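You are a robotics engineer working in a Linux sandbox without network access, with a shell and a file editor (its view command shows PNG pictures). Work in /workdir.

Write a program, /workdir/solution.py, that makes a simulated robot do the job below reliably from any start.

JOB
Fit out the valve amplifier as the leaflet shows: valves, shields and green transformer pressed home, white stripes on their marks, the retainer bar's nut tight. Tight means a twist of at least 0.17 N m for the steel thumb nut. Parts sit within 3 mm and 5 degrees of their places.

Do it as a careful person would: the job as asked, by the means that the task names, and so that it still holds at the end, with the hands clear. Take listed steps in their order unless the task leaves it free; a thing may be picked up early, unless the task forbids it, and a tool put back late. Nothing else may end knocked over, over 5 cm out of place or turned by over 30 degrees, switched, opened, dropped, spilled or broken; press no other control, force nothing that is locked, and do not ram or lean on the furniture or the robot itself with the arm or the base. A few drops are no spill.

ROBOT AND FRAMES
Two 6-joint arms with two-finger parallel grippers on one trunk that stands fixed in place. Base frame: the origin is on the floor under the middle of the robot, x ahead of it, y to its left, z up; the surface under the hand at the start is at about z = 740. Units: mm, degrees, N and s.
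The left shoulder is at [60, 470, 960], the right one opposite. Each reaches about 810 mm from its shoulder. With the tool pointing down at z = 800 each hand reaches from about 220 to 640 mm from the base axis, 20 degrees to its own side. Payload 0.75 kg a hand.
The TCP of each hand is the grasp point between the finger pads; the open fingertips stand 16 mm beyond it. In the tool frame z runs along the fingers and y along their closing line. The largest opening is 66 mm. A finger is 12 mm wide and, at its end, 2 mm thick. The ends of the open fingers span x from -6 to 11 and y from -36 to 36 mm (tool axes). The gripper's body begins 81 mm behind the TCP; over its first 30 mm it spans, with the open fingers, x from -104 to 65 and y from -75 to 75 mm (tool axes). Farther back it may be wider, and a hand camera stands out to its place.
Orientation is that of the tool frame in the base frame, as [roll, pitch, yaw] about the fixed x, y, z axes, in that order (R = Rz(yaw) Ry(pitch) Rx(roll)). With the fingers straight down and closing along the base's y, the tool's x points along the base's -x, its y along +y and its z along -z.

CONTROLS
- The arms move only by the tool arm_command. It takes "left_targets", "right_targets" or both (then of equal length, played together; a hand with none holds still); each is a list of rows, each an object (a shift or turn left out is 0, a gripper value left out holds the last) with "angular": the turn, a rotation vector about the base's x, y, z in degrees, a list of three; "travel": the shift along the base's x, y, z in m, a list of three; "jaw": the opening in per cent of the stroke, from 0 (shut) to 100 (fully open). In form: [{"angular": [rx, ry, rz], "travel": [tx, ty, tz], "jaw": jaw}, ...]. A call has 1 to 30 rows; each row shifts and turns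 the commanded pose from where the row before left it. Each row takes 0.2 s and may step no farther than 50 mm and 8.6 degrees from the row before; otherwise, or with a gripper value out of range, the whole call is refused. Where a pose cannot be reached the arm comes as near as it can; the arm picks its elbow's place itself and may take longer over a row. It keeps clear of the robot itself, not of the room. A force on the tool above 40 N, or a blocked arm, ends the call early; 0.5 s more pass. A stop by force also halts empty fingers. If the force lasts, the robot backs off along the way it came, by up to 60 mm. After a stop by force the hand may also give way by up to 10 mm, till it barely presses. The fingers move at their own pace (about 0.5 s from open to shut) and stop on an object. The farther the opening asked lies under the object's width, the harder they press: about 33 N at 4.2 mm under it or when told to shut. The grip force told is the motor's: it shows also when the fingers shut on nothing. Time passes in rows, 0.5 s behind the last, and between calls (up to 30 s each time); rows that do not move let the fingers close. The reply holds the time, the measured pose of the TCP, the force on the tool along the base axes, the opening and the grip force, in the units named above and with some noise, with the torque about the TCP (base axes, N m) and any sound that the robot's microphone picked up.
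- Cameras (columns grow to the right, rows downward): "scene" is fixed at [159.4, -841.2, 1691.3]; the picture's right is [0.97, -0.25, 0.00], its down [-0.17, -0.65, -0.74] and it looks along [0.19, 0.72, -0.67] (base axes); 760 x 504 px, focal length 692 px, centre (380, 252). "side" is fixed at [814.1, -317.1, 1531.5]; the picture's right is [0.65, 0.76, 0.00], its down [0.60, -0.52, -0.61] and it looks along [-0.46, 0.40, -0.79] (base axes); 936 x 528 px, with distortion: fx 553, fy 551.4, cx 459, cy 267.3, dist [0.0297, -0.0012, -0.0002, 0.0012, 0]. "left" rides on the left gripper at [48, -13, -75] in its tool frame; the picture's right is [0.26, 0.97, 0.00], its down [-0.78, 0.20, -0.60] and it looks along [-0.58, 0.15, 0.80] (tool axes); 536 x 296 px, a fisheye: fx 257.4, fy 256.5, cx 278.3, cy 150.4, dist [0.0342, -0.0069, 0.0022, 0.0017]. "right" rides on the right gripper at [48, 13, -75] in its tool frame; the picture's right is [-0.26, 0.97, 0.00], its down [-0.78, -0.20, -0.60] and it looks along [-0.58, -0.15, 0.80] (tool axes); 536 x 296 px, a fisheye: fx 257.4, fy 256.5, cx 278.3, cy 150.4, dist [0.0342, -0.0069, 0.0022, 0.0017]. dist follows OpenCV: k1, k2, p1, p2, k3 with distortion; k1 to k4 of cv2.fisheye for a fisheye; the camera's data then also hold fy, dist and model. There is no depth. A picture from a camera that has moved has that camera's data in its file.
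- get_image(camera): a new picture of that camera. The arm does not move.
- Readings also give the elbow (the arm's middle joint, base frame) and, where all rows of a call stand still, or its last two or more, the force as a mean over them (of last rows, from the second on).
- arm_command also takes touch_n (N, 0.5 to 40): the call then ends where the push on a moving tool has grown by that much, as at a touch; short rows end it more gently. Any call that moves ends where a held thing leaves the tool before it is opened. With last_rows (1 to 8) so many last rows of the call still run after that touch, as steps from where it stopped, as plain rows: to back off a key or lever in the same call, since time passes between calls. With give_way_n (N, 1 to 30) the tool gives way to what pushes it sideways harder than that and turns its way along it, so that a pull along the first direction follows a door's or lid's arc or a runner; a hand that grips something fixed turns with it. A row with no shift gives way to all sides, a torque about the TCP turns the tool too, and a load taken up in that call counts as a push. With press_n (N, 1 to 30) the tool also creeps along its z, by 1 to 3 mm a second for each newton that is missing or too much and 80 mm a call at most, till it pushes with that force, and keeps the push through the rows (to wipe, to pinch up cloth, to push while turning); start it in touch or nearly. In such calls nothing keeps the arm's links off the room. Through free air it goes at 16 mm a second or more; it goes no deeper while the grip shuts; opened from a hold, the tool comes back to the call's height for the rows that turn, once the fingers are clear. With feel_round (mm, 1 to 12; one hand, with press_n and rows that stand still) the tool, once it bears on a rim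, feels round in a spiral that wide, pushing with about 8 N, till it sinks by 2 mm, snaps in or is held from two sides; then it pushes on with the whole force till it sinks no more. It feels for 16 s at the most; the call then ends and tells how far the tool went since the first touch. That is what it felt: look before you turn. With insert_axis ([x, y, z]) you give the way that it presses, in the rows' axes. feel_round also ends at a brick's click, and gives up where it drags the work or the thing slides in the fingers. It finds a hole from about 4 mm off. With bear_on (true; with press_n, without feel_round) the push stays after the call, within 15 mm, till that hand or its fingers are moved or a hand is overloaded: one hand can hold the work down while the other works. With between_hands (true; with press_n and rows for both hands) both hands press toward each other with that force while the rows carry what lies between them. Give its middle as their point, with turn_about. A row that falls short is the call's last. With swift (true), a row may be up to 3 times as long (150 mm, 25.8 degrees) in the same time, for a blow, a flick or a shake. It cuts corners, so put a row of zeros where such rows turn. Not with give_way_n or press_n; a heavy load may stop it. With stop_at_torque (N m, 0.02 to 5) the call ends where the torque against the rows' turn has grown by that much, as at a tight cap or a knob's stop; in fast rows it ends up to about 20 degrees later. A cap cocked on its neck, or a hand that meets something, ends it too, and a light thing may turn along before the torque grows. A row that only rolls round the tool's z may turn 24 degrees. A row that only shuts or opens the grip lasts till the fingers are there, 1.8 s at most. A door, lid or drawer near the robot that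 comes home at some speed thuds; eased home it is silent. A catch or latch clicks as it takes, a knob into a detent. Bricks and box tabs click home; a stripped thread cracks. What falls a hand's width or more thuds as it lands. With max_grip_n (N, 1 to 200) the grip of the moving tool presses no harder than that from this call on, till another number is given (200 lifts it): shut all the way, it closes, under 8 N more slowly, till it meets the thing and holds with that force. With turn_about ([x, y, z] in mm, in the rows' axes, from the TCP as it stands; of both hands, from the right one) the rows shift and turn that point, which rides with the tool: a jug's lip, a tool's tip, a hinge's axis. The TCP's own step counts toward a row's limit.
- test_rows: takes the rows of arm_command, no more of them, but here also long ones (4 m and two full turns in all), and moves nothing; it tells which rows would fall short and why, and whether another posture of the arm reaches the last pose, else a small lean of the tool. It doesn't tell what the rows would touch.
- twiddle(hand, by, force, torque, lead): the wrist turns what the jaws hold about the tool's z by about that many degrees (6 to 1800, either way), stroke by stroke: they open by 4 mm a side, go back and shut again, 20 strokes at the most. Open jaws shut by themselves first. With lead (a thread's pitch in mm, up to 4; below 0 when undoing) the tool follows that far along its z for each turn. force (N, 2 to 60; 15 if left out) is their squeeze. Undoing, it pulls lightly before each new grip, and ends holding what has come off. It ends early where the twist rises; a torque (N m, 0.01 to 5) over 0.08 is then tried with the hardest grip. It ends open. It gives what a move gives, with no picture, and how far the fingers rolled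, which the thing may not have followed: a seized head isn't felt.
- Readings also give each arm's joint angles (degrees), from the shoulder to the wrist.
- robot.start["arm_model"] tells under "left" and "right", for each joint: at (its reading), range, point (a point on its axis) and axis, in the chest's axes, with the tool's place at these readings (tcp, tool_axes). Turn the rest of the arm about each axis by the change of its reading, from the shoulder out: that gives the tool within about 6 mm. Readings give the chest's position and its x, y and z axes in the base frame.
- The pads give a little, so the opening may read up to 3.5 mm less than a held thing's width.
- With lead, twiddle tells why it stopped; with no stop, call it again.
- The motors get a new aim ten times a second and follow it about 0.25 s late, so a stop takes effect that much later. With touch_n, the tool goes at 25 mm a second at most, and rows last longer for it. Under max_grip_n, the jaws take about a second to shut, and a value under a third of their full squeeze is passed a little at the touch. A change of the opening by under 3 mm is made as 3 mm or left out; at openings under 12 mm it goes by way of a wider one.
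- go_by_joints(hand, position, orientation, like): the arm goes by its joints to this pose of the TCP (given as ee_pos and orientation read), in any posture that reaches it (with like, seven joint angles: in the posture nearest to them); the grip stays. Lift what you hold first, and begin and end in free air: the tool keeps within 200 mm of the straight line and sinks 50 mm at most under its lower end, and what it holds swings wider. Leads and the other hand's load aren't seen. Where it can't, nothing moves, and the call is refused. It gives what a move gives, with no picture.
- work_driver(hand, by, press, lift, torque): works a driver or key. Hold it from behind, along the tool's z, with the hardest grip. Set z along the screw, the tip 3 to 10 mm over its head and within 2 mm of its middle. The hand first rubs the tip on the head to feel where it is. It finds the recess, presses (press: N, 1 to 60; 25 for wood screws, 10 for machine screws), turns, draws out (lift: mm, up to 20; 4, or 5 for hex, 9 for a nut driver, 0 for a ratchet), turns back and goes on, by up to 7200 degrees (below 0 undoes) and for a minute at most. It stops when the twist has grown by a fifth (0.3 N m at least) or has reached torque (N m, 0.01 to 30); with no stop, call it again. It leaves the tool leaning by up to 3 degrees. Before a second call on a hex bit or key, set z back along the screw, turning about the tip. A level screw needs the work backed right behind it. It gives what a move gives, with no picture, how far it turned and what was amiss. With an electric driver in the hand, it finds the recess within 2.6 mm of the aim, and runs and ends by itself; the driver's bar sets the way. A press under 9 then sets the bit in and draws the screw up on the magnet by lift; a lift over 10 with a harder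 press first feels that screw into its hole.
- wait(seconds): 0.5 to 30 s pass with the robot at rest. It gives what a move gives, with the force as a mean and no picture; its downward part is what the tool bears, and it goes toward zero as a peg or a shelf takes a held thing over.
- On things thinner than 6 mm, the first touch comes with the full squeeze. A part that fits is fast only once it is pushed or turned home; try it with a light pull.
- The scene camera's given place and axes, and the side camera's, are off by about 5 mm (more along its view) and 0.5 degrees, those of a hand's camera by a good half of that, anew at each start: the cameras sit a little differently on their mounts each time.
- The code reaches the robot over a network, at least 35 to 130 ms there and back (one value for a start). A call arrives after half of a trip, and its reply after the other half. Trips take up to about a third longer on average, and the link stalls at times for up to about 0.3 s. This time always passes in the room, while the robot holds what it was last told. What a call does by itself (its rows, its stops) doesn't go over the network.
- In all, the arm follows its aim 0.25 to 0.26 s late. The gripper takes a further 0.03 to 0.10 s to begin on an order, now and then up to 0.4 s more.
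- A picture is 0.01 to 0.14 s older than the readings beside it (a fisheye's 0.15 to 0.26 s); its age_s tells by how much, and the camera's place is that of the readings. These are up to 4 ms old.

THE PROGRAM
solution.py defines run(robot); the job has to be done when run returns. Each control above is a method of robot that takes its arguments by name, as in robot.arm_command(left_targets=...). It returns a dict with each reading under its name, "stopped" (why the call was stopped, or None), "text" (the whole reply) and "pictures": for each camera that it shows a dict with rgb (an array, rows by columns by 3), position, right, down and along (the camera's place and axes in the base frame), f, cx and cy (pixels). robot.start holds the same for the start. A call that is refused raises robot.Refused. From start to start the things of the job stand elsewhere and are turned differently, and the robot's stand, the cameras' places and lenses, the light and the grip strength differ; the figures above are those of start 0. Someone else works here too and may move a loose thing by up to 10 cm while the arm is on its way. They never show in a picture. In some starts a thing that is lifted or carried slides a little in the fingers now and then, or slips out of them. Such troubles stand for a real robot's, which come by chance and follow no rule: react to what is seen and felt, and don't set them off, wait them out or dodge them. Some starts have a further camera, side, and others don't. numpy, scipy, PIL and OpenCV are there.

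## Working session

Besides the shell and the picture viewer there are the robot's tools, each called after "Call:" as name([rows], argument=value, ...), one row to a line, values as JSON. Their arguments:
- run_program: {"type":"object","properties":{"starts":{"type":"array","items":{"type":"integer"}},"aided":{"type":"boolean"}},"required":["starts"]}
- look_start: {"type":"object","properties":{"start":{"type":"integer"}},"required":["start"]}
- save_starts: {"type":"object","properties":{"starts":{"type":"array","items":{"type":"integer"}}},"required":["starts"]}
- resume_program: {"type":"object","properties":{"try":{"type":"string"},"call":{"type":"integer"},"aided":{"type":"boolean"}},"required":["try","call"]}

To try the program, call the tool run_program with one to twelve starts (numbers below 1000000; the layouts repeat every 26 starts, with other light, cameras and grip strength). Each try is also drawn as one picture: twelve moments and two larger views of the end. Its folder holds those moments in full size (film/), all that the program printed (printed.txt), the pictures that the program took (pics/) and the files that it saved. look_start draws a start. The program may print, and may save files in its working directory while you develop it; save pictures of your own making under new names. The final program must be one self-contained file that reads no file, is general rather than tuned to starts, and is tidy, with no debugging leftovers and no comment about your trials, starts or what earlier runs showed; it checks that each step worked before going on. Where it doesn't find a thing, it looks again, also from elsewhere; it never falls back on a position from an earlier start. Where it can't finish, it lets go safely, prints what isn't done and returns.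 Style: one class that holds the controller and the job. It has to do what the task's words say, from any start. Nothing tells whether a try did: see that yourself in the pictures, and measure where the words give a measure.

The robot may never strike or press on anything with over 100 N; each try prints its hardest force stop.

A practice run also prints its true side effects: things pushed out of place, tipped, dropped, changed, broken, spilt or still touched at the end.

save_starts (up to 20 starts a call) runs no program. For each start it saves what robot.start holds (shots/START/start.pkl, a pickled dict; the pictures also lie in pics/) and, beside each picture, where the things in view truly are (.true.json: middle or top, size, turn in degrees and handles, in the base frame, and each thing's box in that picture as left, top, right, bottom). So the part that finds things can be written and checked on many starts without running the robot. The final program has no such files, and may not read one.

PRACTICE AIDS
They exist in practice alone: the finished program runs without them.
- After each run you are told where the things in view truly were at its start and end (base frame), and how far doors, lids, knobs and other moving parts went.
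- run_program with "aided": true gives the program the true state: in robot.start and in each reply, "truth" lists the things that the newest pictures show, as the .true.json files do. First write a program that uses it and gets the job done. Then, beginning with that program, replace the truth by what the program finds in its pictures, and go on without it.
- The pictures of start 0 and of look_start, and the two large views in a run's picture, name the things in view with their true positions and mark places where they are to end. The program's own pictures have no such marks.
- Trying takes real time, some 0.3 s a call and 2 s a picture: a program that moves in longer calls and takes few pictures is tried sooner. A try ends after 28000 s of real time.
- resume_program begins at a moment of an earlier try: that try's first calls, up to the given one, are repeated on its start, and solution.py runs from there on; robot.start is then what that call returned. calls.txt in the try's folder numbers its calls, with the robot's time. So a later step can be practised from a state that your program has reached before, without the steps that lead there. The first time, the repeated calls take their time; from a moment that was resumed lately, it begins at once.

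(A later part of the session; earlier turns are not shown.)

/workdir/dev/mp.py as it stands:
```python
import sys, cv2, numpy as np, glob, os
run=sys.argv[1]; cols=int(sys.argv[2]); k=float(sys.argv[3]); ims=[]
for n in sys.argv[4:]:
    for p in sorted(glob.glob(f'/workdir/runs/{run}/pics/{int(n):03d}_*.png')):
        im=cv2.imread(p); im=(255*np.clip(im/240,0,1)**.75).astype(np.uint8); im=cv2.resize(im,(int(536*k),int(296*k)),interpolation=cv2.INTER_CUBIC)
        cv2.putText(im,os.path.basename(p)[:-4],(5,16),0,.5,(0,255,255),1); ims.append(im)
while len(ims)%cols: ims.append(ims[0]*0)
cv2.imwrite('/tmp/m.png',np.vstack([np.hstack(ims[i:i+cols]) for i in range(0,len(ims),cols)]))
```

```bash
cd /workdir && sed -n '10,40p;70,84p' runs/060_start29/printed.txt | cut -c1-200; sed -n 1,200p dev/harness.py
```

```text
  #639 next_move(0) ==== nut (37.0, 41.0): nut at [329.,2.,737.] left merit 4.5 lean 25 head -29 h 16 aside None t 909
  #642 confirm(0) v0 score 1.28 moved [1.9,4.,2.9] z 739.9 tilt [0.1,-0.1]
  #648 confirm(0) v1 score 1.33 moved [0.9,-1.7,-1.7] z 738.2 tilt [0.3,-0.3]
  #653 inspect(1) v2 share 1.00/1.00 change [0.,0.1,0.2,-0.2,0.] gap 23.0
  #655 inspect(1) v3 share 0.97/0.97 change [0.,0.4,0.2,-0.2,0.] gap 23.0
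  #655 sight_again(0) fit 0.69 share 0.71 n 17 off [1.7,1.8,-0.7] [0.1,-0.,-0.4] | true-est (tool x,y,z) [-2.2,1.3,0.5] tilt 1 est [-0.1,0.]
  #657 inspect(1) v4 share 0.95/0.95 change [0.,0.6,0.2,-0.,0.] gap 23.0
  #657 sight_again(0) fit 0.74 share 0.50 n 10 off [0.5,2.1,0.5] [0.5,0.1,-0.2] | true-est (tool x,y,z) [-1.3,0.2,0.9] tilt 1 est [0.,-0.6]
  #660 aim_over(2) [-0.6,-0.1,1.3]
  #664 touch_down(4) [-0.,-0.7,0.8]
  #669 touch_down(5) [0.4,-0.5,0.6]
  #669 land(11) True [1.2,-0.4,-8.4]
  #670 swivel(1) -36.0 turn -51.2 off [-0.8,-0.6,0.4] Tz 0.20
  #678 settle(2) MISS [-0.6,-0.2,-2.9]
  #680 settle(2) MISS [-0.7,-0.5,-2.2]
  #681 regrip(11) 96 gap 23.8
  #682 swivel(1) -96.0 turn -147.5 off [-0.7,0.5,-0.5] Tz 0.21
  #690 regrip(8) 96 gap 23.5
  #691 swivel(1) -96.0 turn 116.6 off [-0.4,0.,-0.1] Tz 0.20
  #699 settle(1) MISS [-1.,0.8,-0.3]
  #700 regrip(9) 96 gap 23.7
  #701 swivel(1) -96.0 turn 20.1 off [0.2,0.3,-0.5] Tz 0.08
  #708 settle(1) MISS [-1.,0.,2.7]
  #710 regrip(9) 100 gap 24.0
  #711 swivel(1) -100.0 turn -80.0 off [-0.5,-1.9,-0.2] Tz 0.19
  #719 regrip(8) 96 gap 23.7
  #720 swivel(1) -96.0 turn -176.3 off [0.1,0.9,-0.1] Tz 0.20
  #728 regrip(8) 100 gap 24.2
  #729 swivel(1) -96.0 turn 87.9 off [0.,1.4,-0.1] Tz 0.16
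  #738 regrip(9) 96 gap 23.7
  #739 swivel(1) -100.0 turn -11.8 off [-0.,0.3,-0.4] Tz 0.07
  #884 swivel(1) -100.0 turn 46.9 off [-0.3,-0.1,-0.4] Tz 0.20
  #892 regrip(8) 100 gap 23.8
  #893 swivel(1) -100.0 turn -53.3 off [0.3,-0.5,-0.2] Tz 0.22
  #902 regrip(9) 96 gap 23.7
  #903 swivel(1) -92.0 turn -144.1 off [-0.3,0.3,-0.3] Tz 0.43
  #916 regrip(13) 92 gap 22.9
  swivel raised: the left arm was stopped: stopped in row 3 (left hand): the torque grew by the amount asked; the commanded pose is now the measured one
  #917 stroke(1) STOP stopped in row 3 (left hand): the torque grew by the amount asked; the commanded pose is now the measured one turned -9 -92.0 turn -152.7 off [-0.1,0.1,-0.2] Tz -0.17
  swivel raised: the left arm was stopped: stopped in row 3 (left hand): the torque grew by the amount asked; the commanded pose is now the measured one
  #918 stroke(1) STOP stopped in row 3 (left hand): the torque grew by the amount asked; the commanded pose is now the measured one turned -1 -84.0 turn -154.1 off [-0.7,0.1,-0.6] Tz -0.02
  #921 advance(282) state vaam:822/-89 reba:888/-89 lava:840/-89 lava:840/-89 smva:824 grtr:823/-88 vash:823 vash:823 vash:823 stnu:899
dump m2 call 921 t 1419.1
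END {} left [] real 777 cpu 8
import pickle, time, traceback, os
np.set_printoptions(precision=2, suppress=True, linewidth=170)
class Spy:
    def __init__(s, robot, first=0):
        s.r = robot; s.start = robot.start; s.Refused = robot.Refused; s.n = first; s.log = []; s.trace = None; s.truth = robot.start.get('truth')
    def __getattr__(s, name):
        def call(**kw):
            o = getattr(s.r, name)(**kw); s.n += 1
            if 'heard' in o.get('text', ''): print('   HEARD', s.n, [l for l in o['text'].split('\n') if 'heard' in l])
            if o.get('stopped') and 'torque' not in o['stopped']: print('   STOPPED', s.n, o['stopped'][:90])
            if s.trace and name == 'arm_command': s.trace(o)
            if o.get('truth'): s.truth = o['truth']
            s.log.append((s.n, name, kw, {k: v for k, v in o.items() if k != 'pictures'}))
            return o
        return call
def slim(F, views):
    for v in views:
        v.layers = {}
def dump(F, name, **extra):
    d = {k: v for k, v in F.__dict__.items() if k != 'robot'}
    class P(pickle.Pickler):
        def reducer_override(self, o):
            if type(o) is Record and hasattr(o, 'layers'):
                st = dict(o.__dict__); st['layers'] = {}; st['rgb'] = np.clip(o.rgb, 0, 255).astype(np.uint8)
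                return Record, (), st
            return NotImplemented
    P(open(name + '.pkl', 'wb')).dump(dict(state=d, call=F.robot.n, log=F.robot.log, **extra)); F.robot.log = []
    print('dump', name, 'call', F.robot.n, 't', F.reply['t'])
def load(robot, path):
    d = pickle.load(open(path, 'rb')); F = Fitter.__new__(Fitter); F.__dict__.update(d['state']); F.robot = Spy(robot, d['call'])
    F.outlines = {}
    if not hasattr(F, 'field'): F.field = np.full(FIELD_SIZE, 99.0, np.float32)
    for a in F.arms.values():
        if not hasattr(a, 'aim'): a.aim = a.joints + a.lead; a.slid = np.zeros(6)
    for v in list(d.get('views', [])) + [s.view for s in F.sightings]:
        if v.rgb is not None: v.rgb = np.clip(np.rint(v.rgb), 0, 255).astype(np.uint8)
    return F, d
def truth_things(s):
    import glob, json
    th = {}
    for f in glob.glob(f'/workdir/shots/{s%26}/pics/*.true.json'):
        for t in json.load(open(f))['things']: th[(t['name'], tuple(t['centre']))] = t
    return list(th.values())
def from_truth(F, s):
    th = truth_things(s); a = [t for t in th if t['name'] == 'valve amplifier'][0]
    off = F.on_amp(0, 1, DECK)[:2] - a['centre'][:2]; F.parts = []; F.fixtures = []; F.body = F.body_cloud(); F.back = 680.
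    for t in th:
        k = {'large valve': 'large', 'small valve': 'small', 'green transformer': 'green', 'valve shield': 'shield', 'steel thumb nut': 'nut', 'retainer bar': 'bar'}.get(t['name'])
        c = np.array(t['centre'], float) + [*off, 0]; z = t['size']
        if k and k != 'bar': F.parts.append(Record(kind=k, c=c, t=t, solid=np.array([*c[:2], 0, 0, 0, z[0] / 2 if t['tilt'] < 45 else 30, t['foot_top_z'][1]])))
        elif k: F.parts.append(Record(kind=k, c=c, t=t, solid=np.array([*c[:2], t['yaw'], z[0] / 2, z[1] / 2, 0, t['foot_top_z'][1]])))
        elif t['name'] != 'valve amplifier': F.fixtures.append(np.array([*c[:2], t['yaw'], z[0] / 2, z[1] / 2, 0, t['foot_top_z'][1]]))
def recal(F):
    old = F.sightings; F.sightings = []
    for g in old: F.add_sighting(F.sight_amp(g.view, F.amp, (4, 2), (4, 2, 1.5)))
    F.calibrate(); F.calibrate()
def near(F, x, y): return min(F.parts, key=lambda p: np.hypot(p.c[0] - x, p.c[1] - y))
def closeup(F, arm, target, turn, lean, dist, off=22):
    target = np.array(target, float); axes = attitude(bearing(target - arm.shoulder) + turn, lean)
    for d in np.arange(dist, 300, 8.):
        place = target - axes @ (d * np.array([-np.sin(np.radians(off)), 0, np.cos(np.radians(off))]) + (48, 0, -75))
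        if F.inverse(arm, place, axes)[1] < 580 and F.clearance(arm, place, axes, arm.gap, F.solids(arm.holds), arm.holds and arm.holds.cloud) > 12:
            return F.joints_for(arm, place, axes)
def show(F, arm, tag=''):
    p, A = F.tool_pose(arm); r = F.reply; s = arm.side
    extra = [l for l in r['text'].split('\n') if not any(k in l for k in ('_ee_pos', '_orientation', '_force', '_torque', '_gripper', 'joint angles', '_elbow', 'chest', 'mean force', 'joints allow', 'stopped in')) and not l.startswith('t:')]
    print(f'{tag:10s} #{F.robot.n} t{r["t"]:.1f} pad', p + A @ PAD, 'lean %.1f roll %.1f head %.1f' % (np.degrees(np.arccos(-A[2, 2])), np.degrees(A[2, 1]), bearing(A[:, 1]) - 90), 'F', np.array(r[s + '_force']), 'tq %.1f %.1f Tz %.2f Tt %.2f' % (*tq_of(F, arm)[1:3], r[s + '_torque'][2], r[s + '_torque'] @ A[:, 2]), 'gap', arm.gap, r[s + '_gripper_force'], r['stopped'] or '', ' | '.join(extra))
def at(point, axes): return np.array(point, float) - axes @ PAD, axes
def lead_for(F, arm, force, point, joints=None):
    joints = arm.joints if joints is None else joints
    _, _, pts, dirs = F.forward(arm, joints + F.offsets(arm, joints))
    tq = np.sum(dirs * np.cross(point - pts, force), axis=1) / 1000
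    return tq / STIFFNESS + np.clip(tq / STIFFNESS * 3, -FRICTION, FRICTION)
def tru(F, name):
    F.robot.get_image(camera='side')
    c = min((F.tool_pose(a)[0] for a in F.arms.values()), key=lambda p: p[2])
    for t in sorted([t for t in F.robot.truth if name in t['name']], key=lambda t: np.linalg.norm(t['centre'] - c))[:1]: print('   truth', t['name'], t['centre'], t['yaw'], t['tilt'], t['foot_top_z'])
def cloud_for(arm, F, c, r, z0, z1):
    p, A = F.tool_pose(arm); pts = np.vstack([F.circle((c[0], c[1], z), r, 8)[0] for z in np.linspace(z0, z1, 5)]); return (pts - p) @ A
def slopes_of(F, arm, point):
    _, _, pts, dirs = F.forward(arm, arm.joints + F.offsets(arm, arm.joints))
    return np.radians(np.cross(dirs, point - pts).T)
def fine_change(F, arm, point, shift):
    S = slopes_of(F, arm, point) * (1, 1, 0, 1, 1, 0)
    return np.linalg.solve(S.T @ S + np.diag([0.05, 0.05, 1, 0.2, 0.05, 1]), S.T @ shift)
def bear(F, arm, point, base, force):
    tq = np.degrees(slopes_of(F, arm, point)).T @ (-UP * force) / 1000
    return base + tq / STIFFNESS + FRICTION * (0, 1, 0, 0, 0, 0)
def true_of(F, name, c):
    F.robot.get_image(camera='side')
    return sorted([t for t in F.robot.truth if name in t['name']], key=lambda t: np.linalg.norm(np.array(t['centre'][:2]) - c[:2]))[0]
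def xpick(F, arm, p, heading, lean, h, gap, views, r):
    c = p.c[:2]; A = attitude(heading, lean); foot, top = p.t['foot_top_z']
    F.travel(arm, F.joints_for(arm, *at([*c, top + 30], A))); F.set_jaw(arm, gap)
    F.move(arm, *at([*c, foot + h], A)); F.settle(arm, PAD, np.array([*c, foot + h])); show(F, arm, 'at'); views.append(F.look(arm))
    F.set_jaw(arm, 0); show(F, arm, 'shut'); views.append(F.look(arm))
    p.cloud = cloud_for(arm, F, c, r, foot, top); arm.holds = p; h = F.spot(arm)[2] - foot
    F.move(arm, *at([*c, foot + h + 60], A)); show(F, arm, 'up'); views.append(F.look(arm))
    return h
def xseek(F, arm, s, G, drop=2.5, calls=8, force=2.5, grow=1.2, r0=1.0):
    base = arm.joints + fine_change(F, arm, s, G - F.spot(arm) - 2.5 * UP)
    F.send(arm, [bear(F, arm, s, base, 1.5)], rest=2); out = [F.spot(arm) - G]; k = 0
    while F.spot(arm)[2] > G[2] - drop and k < calls:
        aims = []
        for u in np.arange(4 * k, 4 * k + 4) + 1:
            ch = fine_change(F, arm, s, (r0 + u / 12 * grow) * compass(np.array(u * 30.)))
            aims.append(bear(F, arm, s, base, force) + ch + np.sign(ch) * FRICTION * (1, 0, 0, 1, 1, 0) * .7)
        F.send(arm, aims); k += 1; out.append(F.spot(arm) - G)
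    print('   seek', *[o.round(1) for o in out])
def xpress(F, arm, s, name, forces=(4, 8, 12, 15, 18, 21, 24, 27, 30)):
    base = arm.joints.copy()
    for f in forces:
        F.send(arm, [bear(F, arm, s, base, f)], rest=2); show(F, arm, f'f{f}')
        if 'heard' in F.reply['text'] or F.reply['stopped']: break
    tru(F, name)
    F.send(arm, [arm.joints], rest=2); show(F, arm, 'relax')
def parts_from_truth(F):
    for p in F.parts:
        t = p.t; p.frame = spin(2, t['yaw']); p.foot = np.array([*p.c[:2], t['foot_top_z'][0]]); p.solid = F.solid_of(p.kind, p.foot, p.frame); p.home = None
def xmove(F, p, foot, frame, views, skip=()):
    so = F.solids(p); src = F.grip_tables(p.kind, p.foot, p.frame, so)
    so2 = F.solids(p, *skip); so2 = so2[(np.hypot(*(so2[:, :2] - foot[:2]).T) > 2) | (so2[:, 6] < 803) | (p.kind == 'bar')]
    dst = F.grip_tables(p.kind, foot, frame, so2); m = F.best_move(src, dst); arm = m.arm; sh = SHAPES[p.kind]
    i, j = m.source.merit[m.index].argmax(), m.target.merit[m.index].argmax()
    P, A = m.source.places[m.index][i], m.source.axes[m.index][i]; P2, A2 = m.target.places[m.index][j], m.target.axes[m.index][j]
    print(p.kind, arm.side, 'merit %.1f' % m.merit, sh.grips[m.index[0]], LEANS[m.index[1]], bearing(A[:, 1]) - 90, bearing(A2[:, 1]) - 90)
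    pad = np.array([PAD[0], 0, sh.depth])
    F.travel(arm, F.joints_for(arm, *F.raised(arm, F.joints_for(arm, P, A), P[2] + sh.height - sh.grips[m.index[0]][1] + 30))); F.set_jaw(arm, 2 * sh.radius + 16); views.append(F.look(arm))
    F.move(arm, P + 6 * UP, A); F.settle(arm, pad, P + A @ pad); show(F, arm, 'at'); views.append(F.look(arm))
    F.set_jaw(arm, 0); show(F, arm, 'shut'); views.append(F.look(arm))
    P, A1 = F.tool_pose(arm); p.cloud = (p.foot + F.cloud_of(p.kind) @ p.frame.T - P) @ A1; arm.holds = p
    p.infoot = (p.foot - P) @ A1; p.infoot[1] = 0
    F.move(arm, *F.raised(arm, arm.joints, P[2] + 50)); views.append(F.look(arm))
    return arm, A2
def xhover(F, arm, p, goal, A, views, name, up=25):
    F.travel(arm, F.joints_for(arm, goal + up * UP - A @ p.infoot, A), rest=2); views.append(F.look(arm))
    F.move(arm, goal + 4 * UP - A @ p.infoot, A); F.settle(arm, p.infoot, goal + 3 * UP, 0.4); show(F, arm, 'near'); views.append(F.look(arm)); tru(F, name)
    return F.spot(arm) - 3 * UP
def xdone(F, arm, p, foot, frame, views, name):
    F.set_jaw(arm, 2 * SHAPES[p.kind].radius + 12); arm.holds = None; p.foot, p.frame = foot, frame; p.solid = F.solid_of(p.kind, foot, frame); views.append(F.look(arm))
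    F.move(arm, *F.raised(arm, arm.joints, p.solid[6] + 40)); tru(F, name); views.append(F.look(arm))
def orbit(F, arm, centre, angle, step=5., rise=0., start=None):
    joints = arm.joints if start is None else start; P, A = F.tool_pose(arm, joints); path = []
    n = int(abs(angle) / step) + 1
    for u in np.arange(1, n + 1) / n:
        R = spin(2, angle * u); joints = F.joints_for(arm, centre + R @ (P - centre) + UP * rise * u, R @ A, joints); path.append(joints)
    return path
def xset(F, arm, p, foot, A, views, name):
    G = xhover(F, arm, p, foot, A, views, name)
    for k in range(4):
        pass; show(F, arm, 'down')
        if F.spot(arm)[2] < G[2] + .7: break
    tru(F, name); F.send(arm, [arm.joints]); xdone(F, arm, p, foot, np.eye(3), views, name)
def xinsert(F, arm, p, q, A, views, name, press=True):
    s = F.on_amp(*q, RIM + 1); G = xhover(F, arm, p, s, A, views, name)
    xseek(F, arm, s, G); show(F, arm, 'sought'); tru(F, name); views.append(F.look(arm))
    if press: xpress(F, arm, s, name)

def tracer(F, arm):
    def t(o):
        keep = (arm.joints, F.reply); F.take_readings(o); show(F, arm, '  .'); arm.joints, F.reply = keep
    F.robot.trace = t

def tq_of(F, arm):
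    P, A, pts, dirs = F.forward(arm, arm.joints); r = F.reply
    return -np.sum(dirs * (np.array(r[arm.side + '_torque']) + np.cross(P - 200 * A[:, 2] - pts, r[arm.side + '_force']) / 1000), 1)


def fmt(x, n=1): return np.array2string(np.round(np.asarray(x, float), n), separator=',').replace(' ', '')
class Log:
    depth = 0; views = []; quiet = False; nut = False; k = 0; cap = 6; most = 999; fit = Record(share=0., change=np.zeros(6))
def watch():
    def hook(name, after, before=None):
        f = getattr(Fitter, name)
        def g(self, *a, **k):
            n = getattr(self.robot, 'n', 0); st = before(self, *a, **k) if before else None
            try: r = f(self, *a, **k)
            except Trouble as e: print(f'  {name} raised: {e}'); raise
            m = after(self, r, st, *a, **k)
            if m and not Log.quiet: print(f'  #{self.robot.n} {name}({self.robot.n - n}) {m}')
            return r
        setattr(Fitter, name, g)
    def look(F, r, st, arm): Log.views.append(r); r.tag = len(Log.views) - 1; r.held = None
    hook('look', look)
    def nm(F, r, st, kind, spot):
        if r.merit < -90: return f'==== {kind} {spot}: {r.part.kind} at {fmt(r.part.foot, 0)} NO MOVE'
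        ax = r.part.frame.T @ r.axes
        return f'==== {kind} {spot}: {r.part.kind} at {fmt(r.part.foot, 0)} {r.arm.side} merit {r.merit:.1f} lean {np.degrees(np.arctan2(np.cross(ax[:, 1], UP) @ ax[:, 2], -ax[2, 2])):.0f} head {bearing(r.axes[:, 1]) - 90:.0f} h {((r.place + r.axes @ PAD - r.part.foot) @ r.part.frame)[2]:.0f} aside {r.aside and fmt(r.aside[0], 0)} t {F.reply["t"]:.0f}'
    hook('next_move', nm)
    def cf(F, r, st, part, views, steps):
        views[-1].held = (part.kind, part.foot, part.frame)
        return f'v{views[-1].tag} score {part.score:.2f} moved {fmt(part.foot - st)} z {part.foot[2]:.1f} tilt {fmt(np.degrees(part.frame[:2, 2]))}'
    hook('confirm', cf, lambda F, part, views, steps: part.foot)
    def fit(F, r, st, *a, **k): Log.fit0 = getattr(Log, 'fit', r); Log.fit = r
    hook('fit', fit)
    def ins(F, r, st, arm, carried=True):
        p = arm.holds; r.held = (p.kind, p.foot, p.frame)
        return f'v{r.tag} share {Log.fit0.share:.2f}/{Log.fit.share:.2f} change {fmt((Log.fit0 if carried else Log.fit).change[:5])} gap {arm.gap}' + (f' SLIP {fmt(p.gripped[0] - st[0])}' if p.gripped is not st else '')
    hook('inspect', ins, lambda F, arm, *a: arm.holds.gripped)
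    hook('read_stripe', lambda F, r, st, part, *a: part.kind in STRIPES and f'doubt {part.doubt:.1f} dir {bearing(part.frame[:, 0]):.1f} true {tdir(F, part)}')
```

```bash
cd /workdir && sed -n '/def look(/,/def project/p' src/20_see.py; cat dev/lib.py | head -40; grep -n "def fit" -A32 src/35_parts.py | head -60; python3 - <<'EOF'
import cv2, numpy as np
ims=[]
for n in (1253,1258,1262,1288,1299,1312,1326,1351):
    im=cv2.imread(f'/workdir/runs/069_start138/pics/{n}_left.png')[50:170,200:360]; im=(255*np.clip(im/240,0,1)**.75).astype(np.uint8)
    im=cv2.resize(im,None,fx=2.3,fy=2.3,interpolation=cv2.INTER_CUBIC); cv2.putText(im,str(n),(5,16),0,.5,(0,255,255),1); ims.append(im)
cv2.imwrite('/tmp/m.png',np.vstack([np.hstack(ims[:4]),np.hstack(ims[4:])]))
EOF
```

```text
    def look(self, arm):
        return self.make_view(arm, self.robot.get_image(camera=arm.side)["pictures"][arm.side])

    def make_view(self, arm, picture):
        left, _, right = np.linalg.svd(np.array([picture[key] for key in ("right", "down", "along")], float).T)
        place, axes = self.forward(arm, arm.joints)[:2]
        view = Record(arm=arm, joints=arm.joints.copy(), gap=arm.gap, rgb=picture["rgb"], layers={},
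                      mount=((np.array(picture["position"], float) - place) @ axes, axes.T @ left @ right),
                      focal=np.array([picture["f"], picture.get("fy", picture["f"])]),
                      centre=np.array([picture["cx"], picture["cy"]]) - 0.5, lens=np.array(picture["dist"], float))
        arm.mount, arm.view = arm.mount or view.mount, view
        self.place_view(view)
        return view

    @staticmethod
    def mounted(arm, mount=None):
        """Place and axes of a hand's camera in its tool frame."""
        place, axes = mount or arm.mount
        return place + axes @ arm.error[9:12], axes @ twist(arm.error[12:15])

    def place_view(self, view):
        view.tool = self.tool_pose(view.arm, view.joints)
        place, axes = self.mounted(view.arm, view.mount)
        view.place, view.axes = view.tool[0] + view.tool[1] @ place, view.tool[1] @ axes

    @staticmethod
    def project(view, points, pose=None):
import sys,os,pickle,time,json,glob
sys.path.insert(0,os.path.dirname(os.path.abspath(__file__)))
import build
open('/tmp/core_%d.py'%os.getpid(),'w').write(build.core())
exec(compile(build.core(),'/tmp/core_%d.py'%os.getpid(),'exec'))
from mont import mont
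np.set_printoptions(precision=2, suppress=True, linewidth=170)
class Fake:
    Refused=Exception
    def __init__(s,start): s.start=start
def things(s):
    th={}
    for f in glob.glob(f'/workdir/shots/{s%26}/pics/*.true.json'):
        for t in json.load(open(f))['things']: th[(t['name'],tuple(t['centre']))]=t
    return list(th.values())
def draw(view,pts,col=(0,255,255),im=None,k=3):
    if im is None: im=cv2.resize(np.clip(view.rgb,0,255).astype(np.uint8),None,fx=k,fy=k,interpolation=cv2.INTER_CUBIC)
    for p in np.reshape(pts,(-1,2)):
        if np.all(np.abs(p)<5000): cv2.circle(im,tuple(np.rint((p+.5)*k-.5).astype(int).tolist()),1,col,-1)
    return im
exec(open(os.path.dirname(os.path.abspath(__file__))+'/harness.py').read())
def get(path):
    F,d=load(Fake({}),path); return F,d
def slab(views,O,U,W,ur,vr,res,grid=10,gamma=.65):
    uu,vv=np.meshgrid(np.arange(*ur,res),np.arange(vr[1],vr[0],-res)); P=np.array(O,float)+uu[...,None]*U+vv[...,None]*W; ims=[]
    for v in views:
        uv=Fitter.project(v,P).astype(np.float32); ims.append(cv2.remap(v.rgb,uv[...,0],uv[...,1],cv2.INTER_CUBIC))
    im=(255*np.clip(np.median(ims,0)/255,0,1)**gamma).astype(np.uint8).copy()
    if not grid: return im
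    for g in range(int(np.ceil(ur[0]/grid))*grid,int(ur[1]),grid):
        x=int(round((g-ur[0])/res)); cv2.putText(im,str(g),(x-8,12),0,.3,(0,255,255))
        for g2 in range(int(np.ceil(vr[0]/grid))*grid,int(vr[1]),grid): cv2.circle(im,(x,int(round((vr[1]-g2)/res))),1,(0,255,255),-1)
    for g in range(int(np.ceil(vr[0]/grid))*grid,int(vr[1]),grid): cv2.putText(im,str(g),(1,int(round((vr[1]-g)/res))+3),0,.3,(0,255,255))
    return im
def sideview(v,P,w,zr,res,z0=740,**k):
    d=np.r_[P[:2],0]-v.place; U=unit(np.array([d[1],-d[0],0])); return slab([v],[P[0],P[1],z0],U,UP,(-w,w),zr,res,**k)
def save(im,path='/tmp/m.png'): cv2.imwrite(path,np.ascontiguousarray(im[...,::-1]))

KIND={'large valve': 'large', 'small valve': 'small', 'green transformer': 'green', 'valve shield': 'shield', 'steel thumb nut': 'nut', 'retainer bar': 'bar', 'valve rack':'rack','wooden rest':'rest'}
SURV=sorted(glob.glob('/workdir/runs/03[12]_start*/survey.pkl'),key=lambda p:int(p.split('start')[1].split('/')[0]))
75:    def fit(self, views, kind, foot, frame, spread, reaches=(5, 3, 2), pivot=0.0, solids=None, basis=np.eye(3)):
76-        """Fits a thing's pose to its edges, from a guess that may be off by `spread` (shifts along a basis, turns about a pivot)."""
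77-        centre, pieces = foot + frame @ (pivot * UP if np.ndim(pivot) == 0 else pivot), np.eye(len(LOOKS[kind]))
78-
79-        def posed(values):
80-            turn = twist(basis @ values[3:6])
81-            return centre + basis @ values[:3] + turn @ (foot - centre), turn @ frame
82-
83-        values, spread = np.zeros(6 + len(pieces)), np.append(spread, np.full(len(pieces), 0.5))
84-        for reach in reaches:
85-            place, axes = posed(values)
86-            tracks, swells, expected = [], [], 0
87-            for view in views:
88-                scale = view.focal[0] / np.linalg.norm(place + axes @ LOOKS[kind][0][0].mean(0) - view.place)
89-                for (points, along, across, exposed), (_, name, _, slack), piece in zip(self.outline(kind, (view.place - place) @ axes), LOOKS[kind], pieces):
90-                    spots, weight = place + points @ axes.T, 1.0 / np.hypot(1.0, 2.0 * slack * scale)
91-                    found, normals, clear, shown = self.trace(view, spots, (along @ axes.T, across @ axes.T), name, 0.035, reach + round(slack * scale))
92-                    if solids is not None:
93-                        exposed = exposed & self.in_sight(view.place, spots, solids)
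94-                    if kind in STRIPES:
95-                        exposed = exposed & ((np.abs(bearing(points)) > 40.0) | (np.abs(along[:, 2]) < 0.7))
96-                    use = clear & exposed
97-                    expected += np.sum(shown & exposed)
98-                    tracks.append((view, points[use], found[use], weight * normals[use]))
99-                    swells.append(np.tile(weight * scale * piece, (use.sum(), 1)))
100-            swells = np.vstack(swells)
101-            values, _, misses = self.adjust(lambda values: self.edge_misses(tracks, *posed(values)) + swells @ values[6:],
102-                                            values, 0.0 * values, spread / 2.0, 0.25 * reach, 2)
103-        foot, frame = posed(values)
104-        share = np.sum(np.abs(misses) < 1.0) / max(expected, 20)
105-        score = self.match(views, kind, foot[None], frame[None], 2.0 if len(views) > 2 else 1.5, () if solids is None else solids)[0] + share / 2
106-        return Record(foot=foot, frame=frame, share=share, score=score, change=values)
107-
```

View /tmp/m.png

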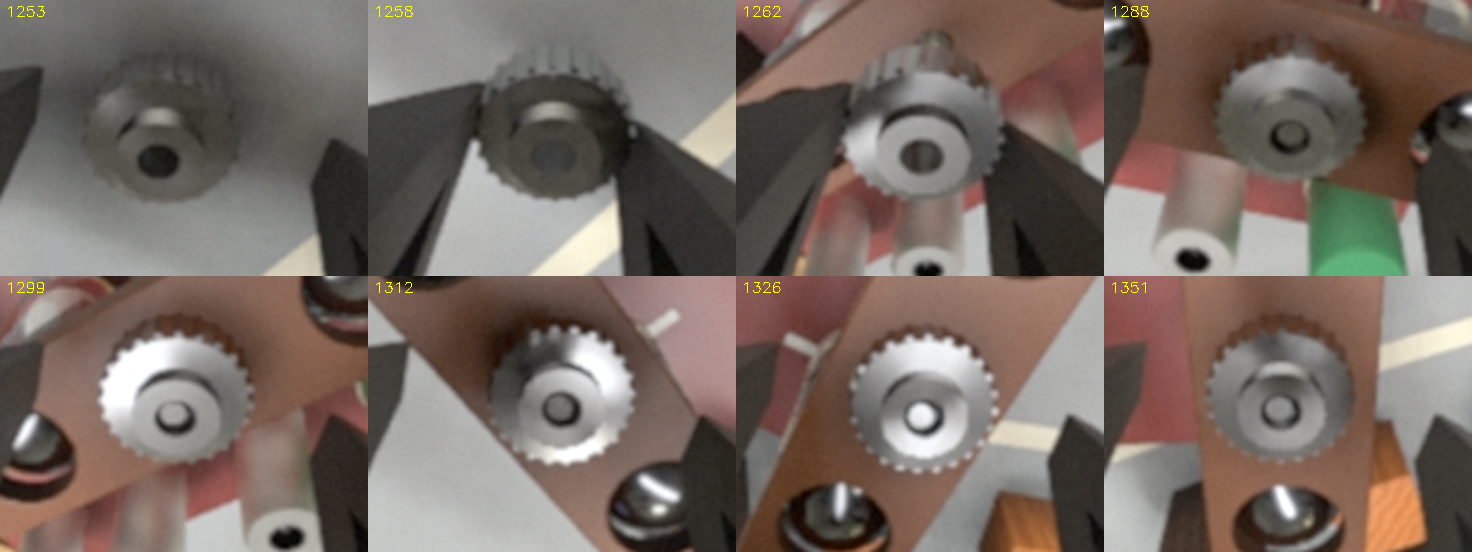

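```bash
cd /workdir && sed -n '1,74p;107,400p' src/35_parts.py; grep -n "LOOKS\b" -A22 src/00_head.py | sed -n 1,75p
```

```text
    # ---------------------------------------------------------------- finding the parts

    @staticmethod
    def outline(kind, eye):
        """For each piece of a thing seen from `eye`: outline points, the ways along and out, and which are exposed."""
        ahead = unit(LOOKS[kind][0][0].mean(0) - eye)
        aside = unit(np.cross(ahead, (0.01, 0.02, 1.0)))
        basis = np.column_stack([aside, np.cross(ahead, aside)])

        def flat(points):
            return (100.0 * (points - eye) @ basis / ((points - eye) @ ahead)[:, None]).astype(np.float32)

        hulls = [points[cv2.convexHull(flat(points), returnPoints=False)[:, 0]] for points, *_ in LOOKS[kind]]
        edges = []
        for hull, (_, name, count, _) in zip(hulls, LOOKS[kind]):
            loop = np.vstack([hull, hull[:1]])
            run = np.append(0.0, np.cumsum(np.linalg.norm(np.diff(flat(loop), axis=0), axis=1)))
            stops = (np.arange(count) + 0.5) * run[-1] / count
            points = np.column_stack([np.interp(stops, run, column) for column in loop.T])
            along = unit(np.diff(loop, axis=0))[np.searchsorted(run, stops) - 1]
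            across = unit(np.cross(along, points - eye))
            across *= np.sign(np.sum(across * (points - hull.mean(0)), axis=1))[:, None]
            exposed = np.full(count, np.ptp(hull[:, 2]) > 0.1 or unit(eye - hull.mean(0))[2] > 0.25)
            for other, look in zip(hulls, LOOKS[kind]):
                if other is not hull and (look[1] == name == "-light" or look is LOOKS[kind][0] and look[1] == "edge" and name != "-edge"):
                    exposed &= [cv2.pointPolygonTest(flat(other), spot, True) < 0.0 for spot in flat(points + 1.5 * across).tolist()]
            edges.append((points, along, across, exposed))
        return edges

    def showing(self, views, point):
        """The views that have a point near enough and within their open area."""
        return [view for view in views if np.linalg.norm(view.place - point) < 480.0 and self.sample(self.layer(view, "open"), self.project(view, point[None]))[0] > 0.99]

    def consensus(self, views, name, points, share=0.5):
        """A quantile of what the views show of a layer at each point; infinite where none sees it."""
        values = np.full((len(views),) + points.shape[:-1], np.inf, np.float32)
        for row, view in zip(values, views):
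            pixels = self.project(view, points)
            seen = (self.sample(self.layer(view, "open"), pixels) > 0.99) & (np.linalg.norm(points - view.place, axis=-1) < 480.0)
            row[seen] = self.sample(self.layer(view, name), pixels[seen])
        values.sort(0)
        ranks = np.rint(share * np.maximum(np.isfinite(values).sum(0) - 1, 0)).astype(int)
        return np.take_along_axis(values, ranks[None], 0)[0]

    def match(self, views, kind, feet, frames, grain, solids):
        """How clearly the outline of a thing shows in the views at each of these poses."""
        middle = UP * np.vstack([look[0] for look in LOOKS[kind]])[:, 2].max() / 2
        slopes = np.arange(-85.0, 90.0, 10.0) if kind not in ("bar", "rack") else np.full(18, 89.0)
        if kind not in self.outlines:
            self.outlines[kind] = [self.outline(kind, middle + 300.0 * spin(1, -slope)[:, 0]) for slope in slopes]
        middles = feet + frames @ middle
        total, weight = np.zeros(len(feet)), np.full(len(feet), 0.5)
        for view in views:
            far = np.linalg.norm(middles - view.place, axis=1)
            seen = np.flatnonzero((self.sample(self.layer(view, "open"), self.project(view, middles)) > 0.99) & (far < 480.0))
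            seen = seen[self.in_sight(view.place, middles[seen], solids)]
            eyes = unit(np.einsum("ni,nij->nj", view.place - middles[seen], frames[seen]))
            bins = np.minimum(np.degrees(np.arcsin(eyes[:, 2])) // 10 + 9, 17).astype(int)
            facing = frames[seen] @ spin(2, bearing(eyes) * (slopes[0] < 0))
            score, count = np.zeros(len(seen)), np.zeros(len(seen))
            for index, (_, name, _, _) in enumerate(LOOKS[kind]):
                points, _, across, exposed = (np.array(column)[:, ::2] for column in zip(*(edges[index] for edges in self.outlines[kind])))
                pairs = np.concatenate([points - grain * across, points + grain * across], 1)[bins]
                pixels = self.project(view, feet[seen, None] + pairs @ np.swapaxes(facing, 1, 2))
                step = self.step(view, name, *np.split(pixels, 2, 1)) - 0.05 * (name == "any")
                usable = exposed[bins] & np.logical_and(*np.split(self.sample(self.layer(view, "open"), pixels) > 0.99, 2, 1))
                score += np.sum(np.clip(step / 0.3, -1.0, 1.0) * usable, axis=1)
                count += usable.sum(1)
            trust = (300.0 / far[seen]) ** 2 / 25.0
            total[seen] += trust * score
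            weight[seen] += trust * count
        return total / weight


    @staticmethod
    def grid(xs, ys, height):
        return np.stack([*np.meshgrid(xs, ys, indexing="ij"), np.full((len(xs), len(ys)), height)], -1)

    def find_bench(self, views):
        """Finds the bay between the two tapes, the bench's front edge and the foot of the leaflet."""
        xs, ys = np.arange(200.0, 800.0, 3.0), self.amp[0][1] + np.arange(-480.0, 400.0, 2.0)
        light = np.minimum(self.consensus(views, "light", self.grid(xs, ys, TABLE)), 2.0)
        ridge = np.clip(light - np.maximum(np.roll(light, 6, 1), np.roll(light, -6, 1)), 0.0, 0.2)[(xs > 290) & (xs < 650)].mean(0)
        pairs = np.interp(ys - BAY_HALF, ys, ridge) + np.interp(ys + BAY_HALF, ys, ridge)
        self.middle = ys[np.argmax(pairs * (np.abs(ys - self.amp[0][1]) < 170.0))]
        bay = light[:, np.abs(ys - self.middle) < 170.0]
        self.front = xs[np.argmax(np.mean(np.abs(bay - 1.0) < 0.22, axis=1) > 0.5)]
        paper = (np.mean(bay > 1.15, axis=1) > 0.3) & (xs > 600.0)
        self.back = xs[paper.argmax()] - 4.0 if paper.any() else 740.0

    def home_in(self, views, kind, foot, frame, step, count, solids):
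        """The best match among the poses a few steps aside of this one; the nearer ones are preferred a little."""
        tell, steps = TELLTALES[kind][0], step * np.arange(-count, count + 1.0)
        turns = np.arange(-15.0, 16.0, 5.0) if frame[2, 2] < 0.7 else np.arange(-4.0, 5.0, 2.0) if kind == "bar" else np.zeros(1)
        frames = np.tile(spin(2, turns) @ frame, (len(steps) ** 2, 1, 1))
        shifts = np.repeat(self.grid(steps, steps, 0.0).reshape(-1, 3), len(turns), axis=0)
        feet = foot + shifts + tell * (frame[:, 2] - frames[:, :, 2])
        best = np.argmax(self.match(views, kind, feet, frames, max(step, 2.0), solids) - 0.006 * np.linalg.norm(shifts, axis=1))
        return feet[best], frames[best]

    def end_signs(self, views, kind, foot, frame, solids):
        """Evidence that a lying part has its ends where this pose has them: a small valve's cap is darker, the transformer's pins are mottled."""
        patch = self.grid(*ENDS[kind], 0.0).reshape(-1, 3) @ spin(2, bearing(frame[:, 2])).T
        middle, total = foot + MIDDLES[kind] * frame[:, 2], 0.0
        for view in views:
            shades = []
            for points in (middle + patch, middle - patch):
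                pixels = self.project(view, points)
                seen = (self.sample(self.layer(view, "open"), pixels) > 0.99) & self.in_sight(view.place, points, solids)
                if seen.mean() > 0.6:
                    light = self.sample(self.layer(view, "light"), pixels[seen])
                    shades.append(np.log(np.median(light) + 0.1 if kind == "small" else np.std(light) + 0.04))
            trust = (1.0 - (unit(middle - view.place) @ frame[:, 2]) ** 2) ** 3 * min(200.0 / np.linalg.norm(middle - view.place), 1.5)
            total += trust * np.clip(shades[1] - shades[0], -0.4, 0.4) if len(shades) == 2 else 0.0
        return total

    def refine(self, views, kind, foot, frame, step, count, spread, solids, sense=0.0):
        """A thing's pose and score from a guess that may be some steps off.

        One that lies is also tried end for end; `sense` is the evidence so far that it lies the guessed way round."""
        guesses, fits, lying = [(foot, frame, sense)], [], frame[2, 2] < 0.7
        if lying:
            guesses.append((foot + 2.0 * MIDDLES[kind] * frame[:, 2], spin(2, 180.0) @ frame, -sense))
        for *guess, sense in guesses:
            fit = self.fit(views, kind, *self.home_in(views, kind, *guess, step, count, solids), spread, (3, 2), TELLTALES[kind][0], solids)
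            fit.sense = sense + (self.end_signs(views, kind, fit.foot, fit.frame, solids) if lying and kind in ENDS else 0.0)
            fits.append(fit)
        best = max(fits, key=lambda fit: fit.score + fit.sense)
        best.sense = best.sense + best.score - np.mean([fit.score + fit.sense for fit in fits])
        return best

    def new_part(self, kind, foot, frame, score, sense=0.0):
        part = Record(kind=kind, score=score, sense=sense, seat=None, home=None, others=None, doubt=GUESS, looked=np.zeros(360), moves=0, misses=0, tried=[], turned=0.0)
        part.foot, part.frame, part.inside, part.gripped = foot, frame, (foot, frame), (foot, frame)
        part.solid = self.solid_of(kind, foot, frame) if kind in SHAPES else None
        return part

    def candidates(self, views, kind, xs, ys, lying, solids):
        """The best few poses of a kind of thing over a patch of the bench, standing or lying."""
        tell, name, least, grain = TELLTALES[kind]
        if lying:
            levels, frames = [TABLE + SHAPES[kind].radius], spin(2, np.arange(0.0, 360.0, 20.0)) @ spin(1, 90.0)
        else:
            levels = [TABLE + tell + lift for lift in ([0.0] if kind in ("shield", "nut", "rack") else [0.0, 12.5])]
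            frames = spin(2, np.arange(0.0, 180.0, 6.0) if kind in ("bar", "rack") else np.zeros(1))
        step = grain * (1.5 if lying else 1.0)
        cells = np.array([self.grid(np.arange(*xs, step), np.arange(*ys, step), level) for level in levels])
        values = np.nan_to_num(self.consensus(views, name.lstrip("-"), cells), posinf=float(name[0] == "-"))
        if name[0] == "-":
            values = np.minimum(ndimage.grey_closing(values, (1, 13, 13)), 1.0 if kind in ("small", "large") else 1.3) - values
        elif kind in ("bar", "rack"):
            values = ndimage.uniform_filter(values, (1, 7, 7))
        cells = cells[(values > least) & (np.minimum(self.distance(cells, solids), self.beside(cells)) > (6.0 if lying else 0.0))]
        frames = np.tile(frames, (len(cells), 1, 1))
        cells = np.repeat(cells, len(frames) // max(len(cells), 1), axis=0)
        feet = cells - tell * frames[:, :, 2]
        scores, found = self.match(views, kind, feet, frames, grain, solids), []
        while len(found) < 3 + 2 * COUNTS.get(kind, 0) and scores.max(initial=0.0) > 0.12:
            best = scores.argmax()
            scores[np.hypot(*(cells - cells[best]).T[:2]) < 6.0 * grain] = 0.0
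            how = (4, (3, 3, 2, 2, 2, 5)) if lying else (2, (8, 8, 8, 0.2, 0.2, 8))
            fit = self.refine(self.showing(views, cells[best]), kind, feet[best], frames[best], step / 2.5, *how, solids)
            found.append(self.new_part(kind, fit.foot, fit.frame, fit.score, fit.sense))
        return found

    def find_parts(self, views, xs, ys):
        """Adds the parts that are still unaccounted for, as far as they show on this patch of the bench."""
        for kind in ("bar", "green", "large", "shield", "small", "nut"):
            missing = COUNTS[kind] - sum(part.kind == kind for part in self.parts)
            if not missing:
                continue
            solids = self.solids()
            found = self.candidates(views, kind, xs, ys, False, solids)
            if kind == "small" or kind in ("green", "large") and sum(part.score > 0.9 for part in found) < missing:
                found += self.candidates(views, kind, xs, ys, True, solids)
            for part in sorted(found, key=lambda part: -part.score):
                axis = part.foot + np.linspace(0.45, 0.9, 5)[:, None] * SHAPES[kind].height * part.frame[:, 2]
                apart = self.distance(axis, [solid for solid in self.solids() if solid[6] > TABLE + 13.5]).min() > min(SHAPES[kind].radius, 12.0) - (8.0 if self.lies(part) else 4.0)
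                if missing and apart and part.score > (0.7 if kind == "nut" else 0.55):
                    self.parts.append(part)
                    missing -= 1
            for view in views:
                view.layers = {name: view.layers[name] for name in ("open", "grey") if name in view.layers}

    def find_rack(self, views):
        racks = self.candidates(views, "rack", (self.front + 50.0, self.back - 50.0), (self.middle - 220.0, self.middle + 220.0), False, self.amp_solids())
        for rack in sorted((rack for rack in racks if rack.score > 0.55), key=lambda rack: -rack.score)[:1]:
            self.rack[:3] = (*rack.foot[:2], bearing(rack.frame[:, 0]))

    def find_neighbours(self, views):
        """Finds how high the things of the neighbouring bays stand."""
        xs, ys, zs = (FIELD_LOW[axis] + FIELD_STEP * np.arange(FIELD_SIZE[axis]) for axis in range(3))
        beside = np.abs(np.abs(ys - self.middle) - BAY_HALF - 110.0) < 90.0
        taken = np.zeros(FIELD_SIZE, bool)
        taken[:, beside, 0] = ((xs > self.front + 10.0) & (xs < self.back))[:, None]
        for level in np.flatnonzero(zs < TABLE + 110.0)[1:]:
            cells = self.grid(xs, ys[beside], zs[level])[taken[:, beside, level - 1]]
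            stays = np.zeros(taken[:, beside, level].shape, bool)
            stays[taken[:, beside, level - 1]] = self.consensus(views, "vivid", cells, 0.2) > 0.3
            taken[:, beside, level] = ndimage.binary_opening(stays, np.ones((3, 3)))
        taken[..., 0] = False
        self.field = (ndimage.distance_transform_edt(~taken) * FIELD_STEP - FIELD_STEP / 2).astype(np.float32)

    def beside(self, points):
        """From each point to the things of the neighbouring bays."""
        cells = np.clip(np.rint((points - FIELD_LOW) / FIELD_STEP), 0, np.array(FIELD_SIZE) - 1).astype(np.int16)
        return self.field[cells[..., 0], cells[..., 1], cells[..., 2]]

    def stripe_signs(self, views, kind, foot, frame, solids):
        """For each degree round a keyed part's own axes: how much it looks like the stripe, and how well it is seen."""
        angles = np.arange(360.0)
        total, weight = np.zeros(360), np.zeros(360)
        for view in views:
            for radii, heights, flank, square in STRIPES[kind]:
                points = foot + (np.array(radii)[..., None] * compass(angles)[:, None] + np.array(heights)[..., None] * UP) @ frame.T
                normals = (compass(angles) if np.ndim(heights) else np.tile(UP, (360, 1))) @ frame.T
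                pixels, middles = self.project(view, points), points.mean(1)
                facing = np.sum(normals * unit((view.place - middles) @ (np.eye(3) - np.ndim(heights) * np.outer(frame[:, 2], frame[:, 2]))), axis=1)
                shade = self.sample(self.layer(view, "white" if kind == "large" else "green"), pixels) * (1.0 if kind == "large" else -1.0)
                inside = ndimage.uniform_filter1d(shade, 7, axis=0, mode="wrap")
                ridge = np.quantile(inside - np.maximum(np.roll(shade, flank, 0), np.roll(shade, -flank, 0)), 0.35, axis=1)
                width = np.linalg.norm(np.roll(pixels, 6, 0) - np.roll(pixels, -6, 0), axis=2).mean(1)
                seen = (self.sample(self.layer(view, "open"), pixels).min(1) > 0.99) & (facing > square) & self.in_sight(view.place, middles, solids, 2.5)
                trust = seen * np.clip(width / 6.0 - 0.25, 0.0, 1.0) * np.clip(np.linalg.norm(pixels[:, 0] - pixels[:, -1], axis=1) / 12.0, 0.0, 1.0)
                total += trust * np.clip(ridge, -0.05, 0.3)
                weight += trust
        return total, weight
139:LOOKS = {
140-    "small": [(rings((10.1, 44.0), (7.5, 50.0), (1.5, 52.8)), "edge", 32, 0.1), (rings((10.4, 7.0), (10.4, 44.0)), "edge", 40, 0.1),
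141-              (rings((6.0, 15.0), (6.0, 39.0)), "edge", 28, 1.0), (rings((6.0, 15.0), (6.0, 39.0)), "-light", 16, 1.0),
142-              (rings((4.5, 51.4), (1.5, 52.8)), "-edge", 16, 3.0)],
143-    "large": [(rings(*((15.5 * np.cos(a), 79.0 + 15.5 * np.sin(a)) for a in np.linspace(0.0, 1.5, 9))), "edge", 32, 0.1),
144-              (rings((15.8, 33.0), (15.8, 79.0)), "edge", 32, 0.1), (rings((9.5, 31.0), (9.5, 79.0)), "-light", 16, 2.0),
145-              (rings((16.5, 11.0), (16.5, 31.0)), "-light", 24, 0.1), (rings((16.5, 11.0), (16.5, 31.0)), "edge", 24, 0.1)],
146-    "green": [(rings((16.5, 11.0), (16.5, 61.0)), "green", 48, 0.1)],
147-    "shield": [(rings((13.8, 0.0), (13.8, 64.5), (12.3, 66.0)), "any", 32, 0.2), (rings((12.3, 66.0)), "any", 16, 0.2), (rings((5.65, 66.0)), "-light", 24, 0.0)],
148-    "nut": [(rings((12.0, 4.0), (12.0, 14.0)), "any", 20, 0.3), (rings((11.7, 14.0)), "any", 16, 0.3), (rings((3.0, 14.0)), "-light", 16, 0.1)],
149-    "bar": [(slab(BAR_HALF, 17.0, 0.0, 8.0), "warm", 48, 0.1), (rings((13.0, 8.0), at=-37.0), "any", 12, 0.1),
150-            (rings((13.0, 8.0), at=37.0), "any", 12, 0.1), (rings((3.3, 8.0)), "-light", 8, 0.1)],
151-    "rack": [(slab(105.0, 55.0, 0.0, 22.0), "warm", 64, 0.5)],
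152-}
153-# The stripes on the keyed parts: radii, heights, degrees to clear ground beside them, and how squarely they must be seen.
154-STRIPES = {"large": [(16.7, np.linspace(14.0, 28.0, 6), 13, 0.4), (16.0, np.linspace(48.0, 72.0, 6), 11, 0.9)],
155-           "green": [(16.7, np.linspace(20.0, 56.0, 6), 13, 0.4), (np.linspace(9.0, 14.0, 6), 61.0, 22, 0.35)]}
156-# What gives a thing away: the height of a spot on its axis, a layer, its least value there, and the step of the search.
157-TELLTALES = {"small": (33.0, "-light", 0.17, 2.5), "large": (22.0, "-light", 0.25, 3.0), "green": (40.0, "green", 0.25, 4.0),
158-             "shield": (66.0, "-light", 0.3, 2.5), "nut": (14.0, "-light", 0.2, 1.5), "bar": (8.0, "warm", 0.4, 4.0), "rack": (22.0, "warm", 0.55, 8.0)}
159-
160-
161-class Fitter:
```

```bash
cd /workdir && ls runs/069_start135/pics/*.png | awk -F/ '{print $4}' | sed 's/.png//; s/_left/l/; s/_right/r/' | sort -n | tail -48 | tr '\n' ' '; sed -n '/def sight_amp/,/def /p;/def follow_amp/,/^    def [a-z]/p' src/30_amp.py src/40_survey.py | head -70
```

```text
271r 303r 305r 311l 313l 319r 327r 330r 333r 336r 347r 355r 359r 365r 379r 385l 392l 399l 401l 403l 440l 445r 451r 458r 460r 462r 502r 510r 515r 517r 519r 550r 557r 560r 562r 564r 613r 617r 620r 623r 625r 653r 658r 662r 664r 666r 941l 946l     def sight_amp(self, views, amp, spread, reaches):
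        """Fits the amplifier's pose to some pictures, starting from a guess."""
        def posed(values):
    def follow_amp(self, views):
        """Finds the amplifier again, in case it has been moved, and with it the parts that sit in it."""
        views = sorted(views, key=lambda view: np.linalg.norm(self.project(view, self.amp[0]) - (view.centre[0], 90.0)))[:10]
        best = max((self.sight_amp(views, guess, (10, 3), (7, 4, 2, 1.5)) for guess in (self.amp, self.search_amp(views))), key=lambda found: found.share)
        if best.share > 0.45 and np.linalg.norm(best.amp[0] - self.amp[0]) + np.linalg.norm(untwist(best.amp[1] @ self.amp[1].T)) > 4.0:
            old, self.amp = self.amp, (np.append(best.amp[0][:2], DECK), spin(2, bearing(best.amp[1][:, 0])))
            turn = self.amp[1] @ old[1].T
            for part in self.parts:
                if part.seat:
                    self.put_at(part, self.amp[0] + turn @ (part.foot - old[0]), turn @ part.frame)

    def find_loose(self, views):
```

```bash
cd /workdir && python3 dev/mp.py 069_start135 3 0.9 460 462 517 519 562 564 623 664 666
```

```text
(no output)
```

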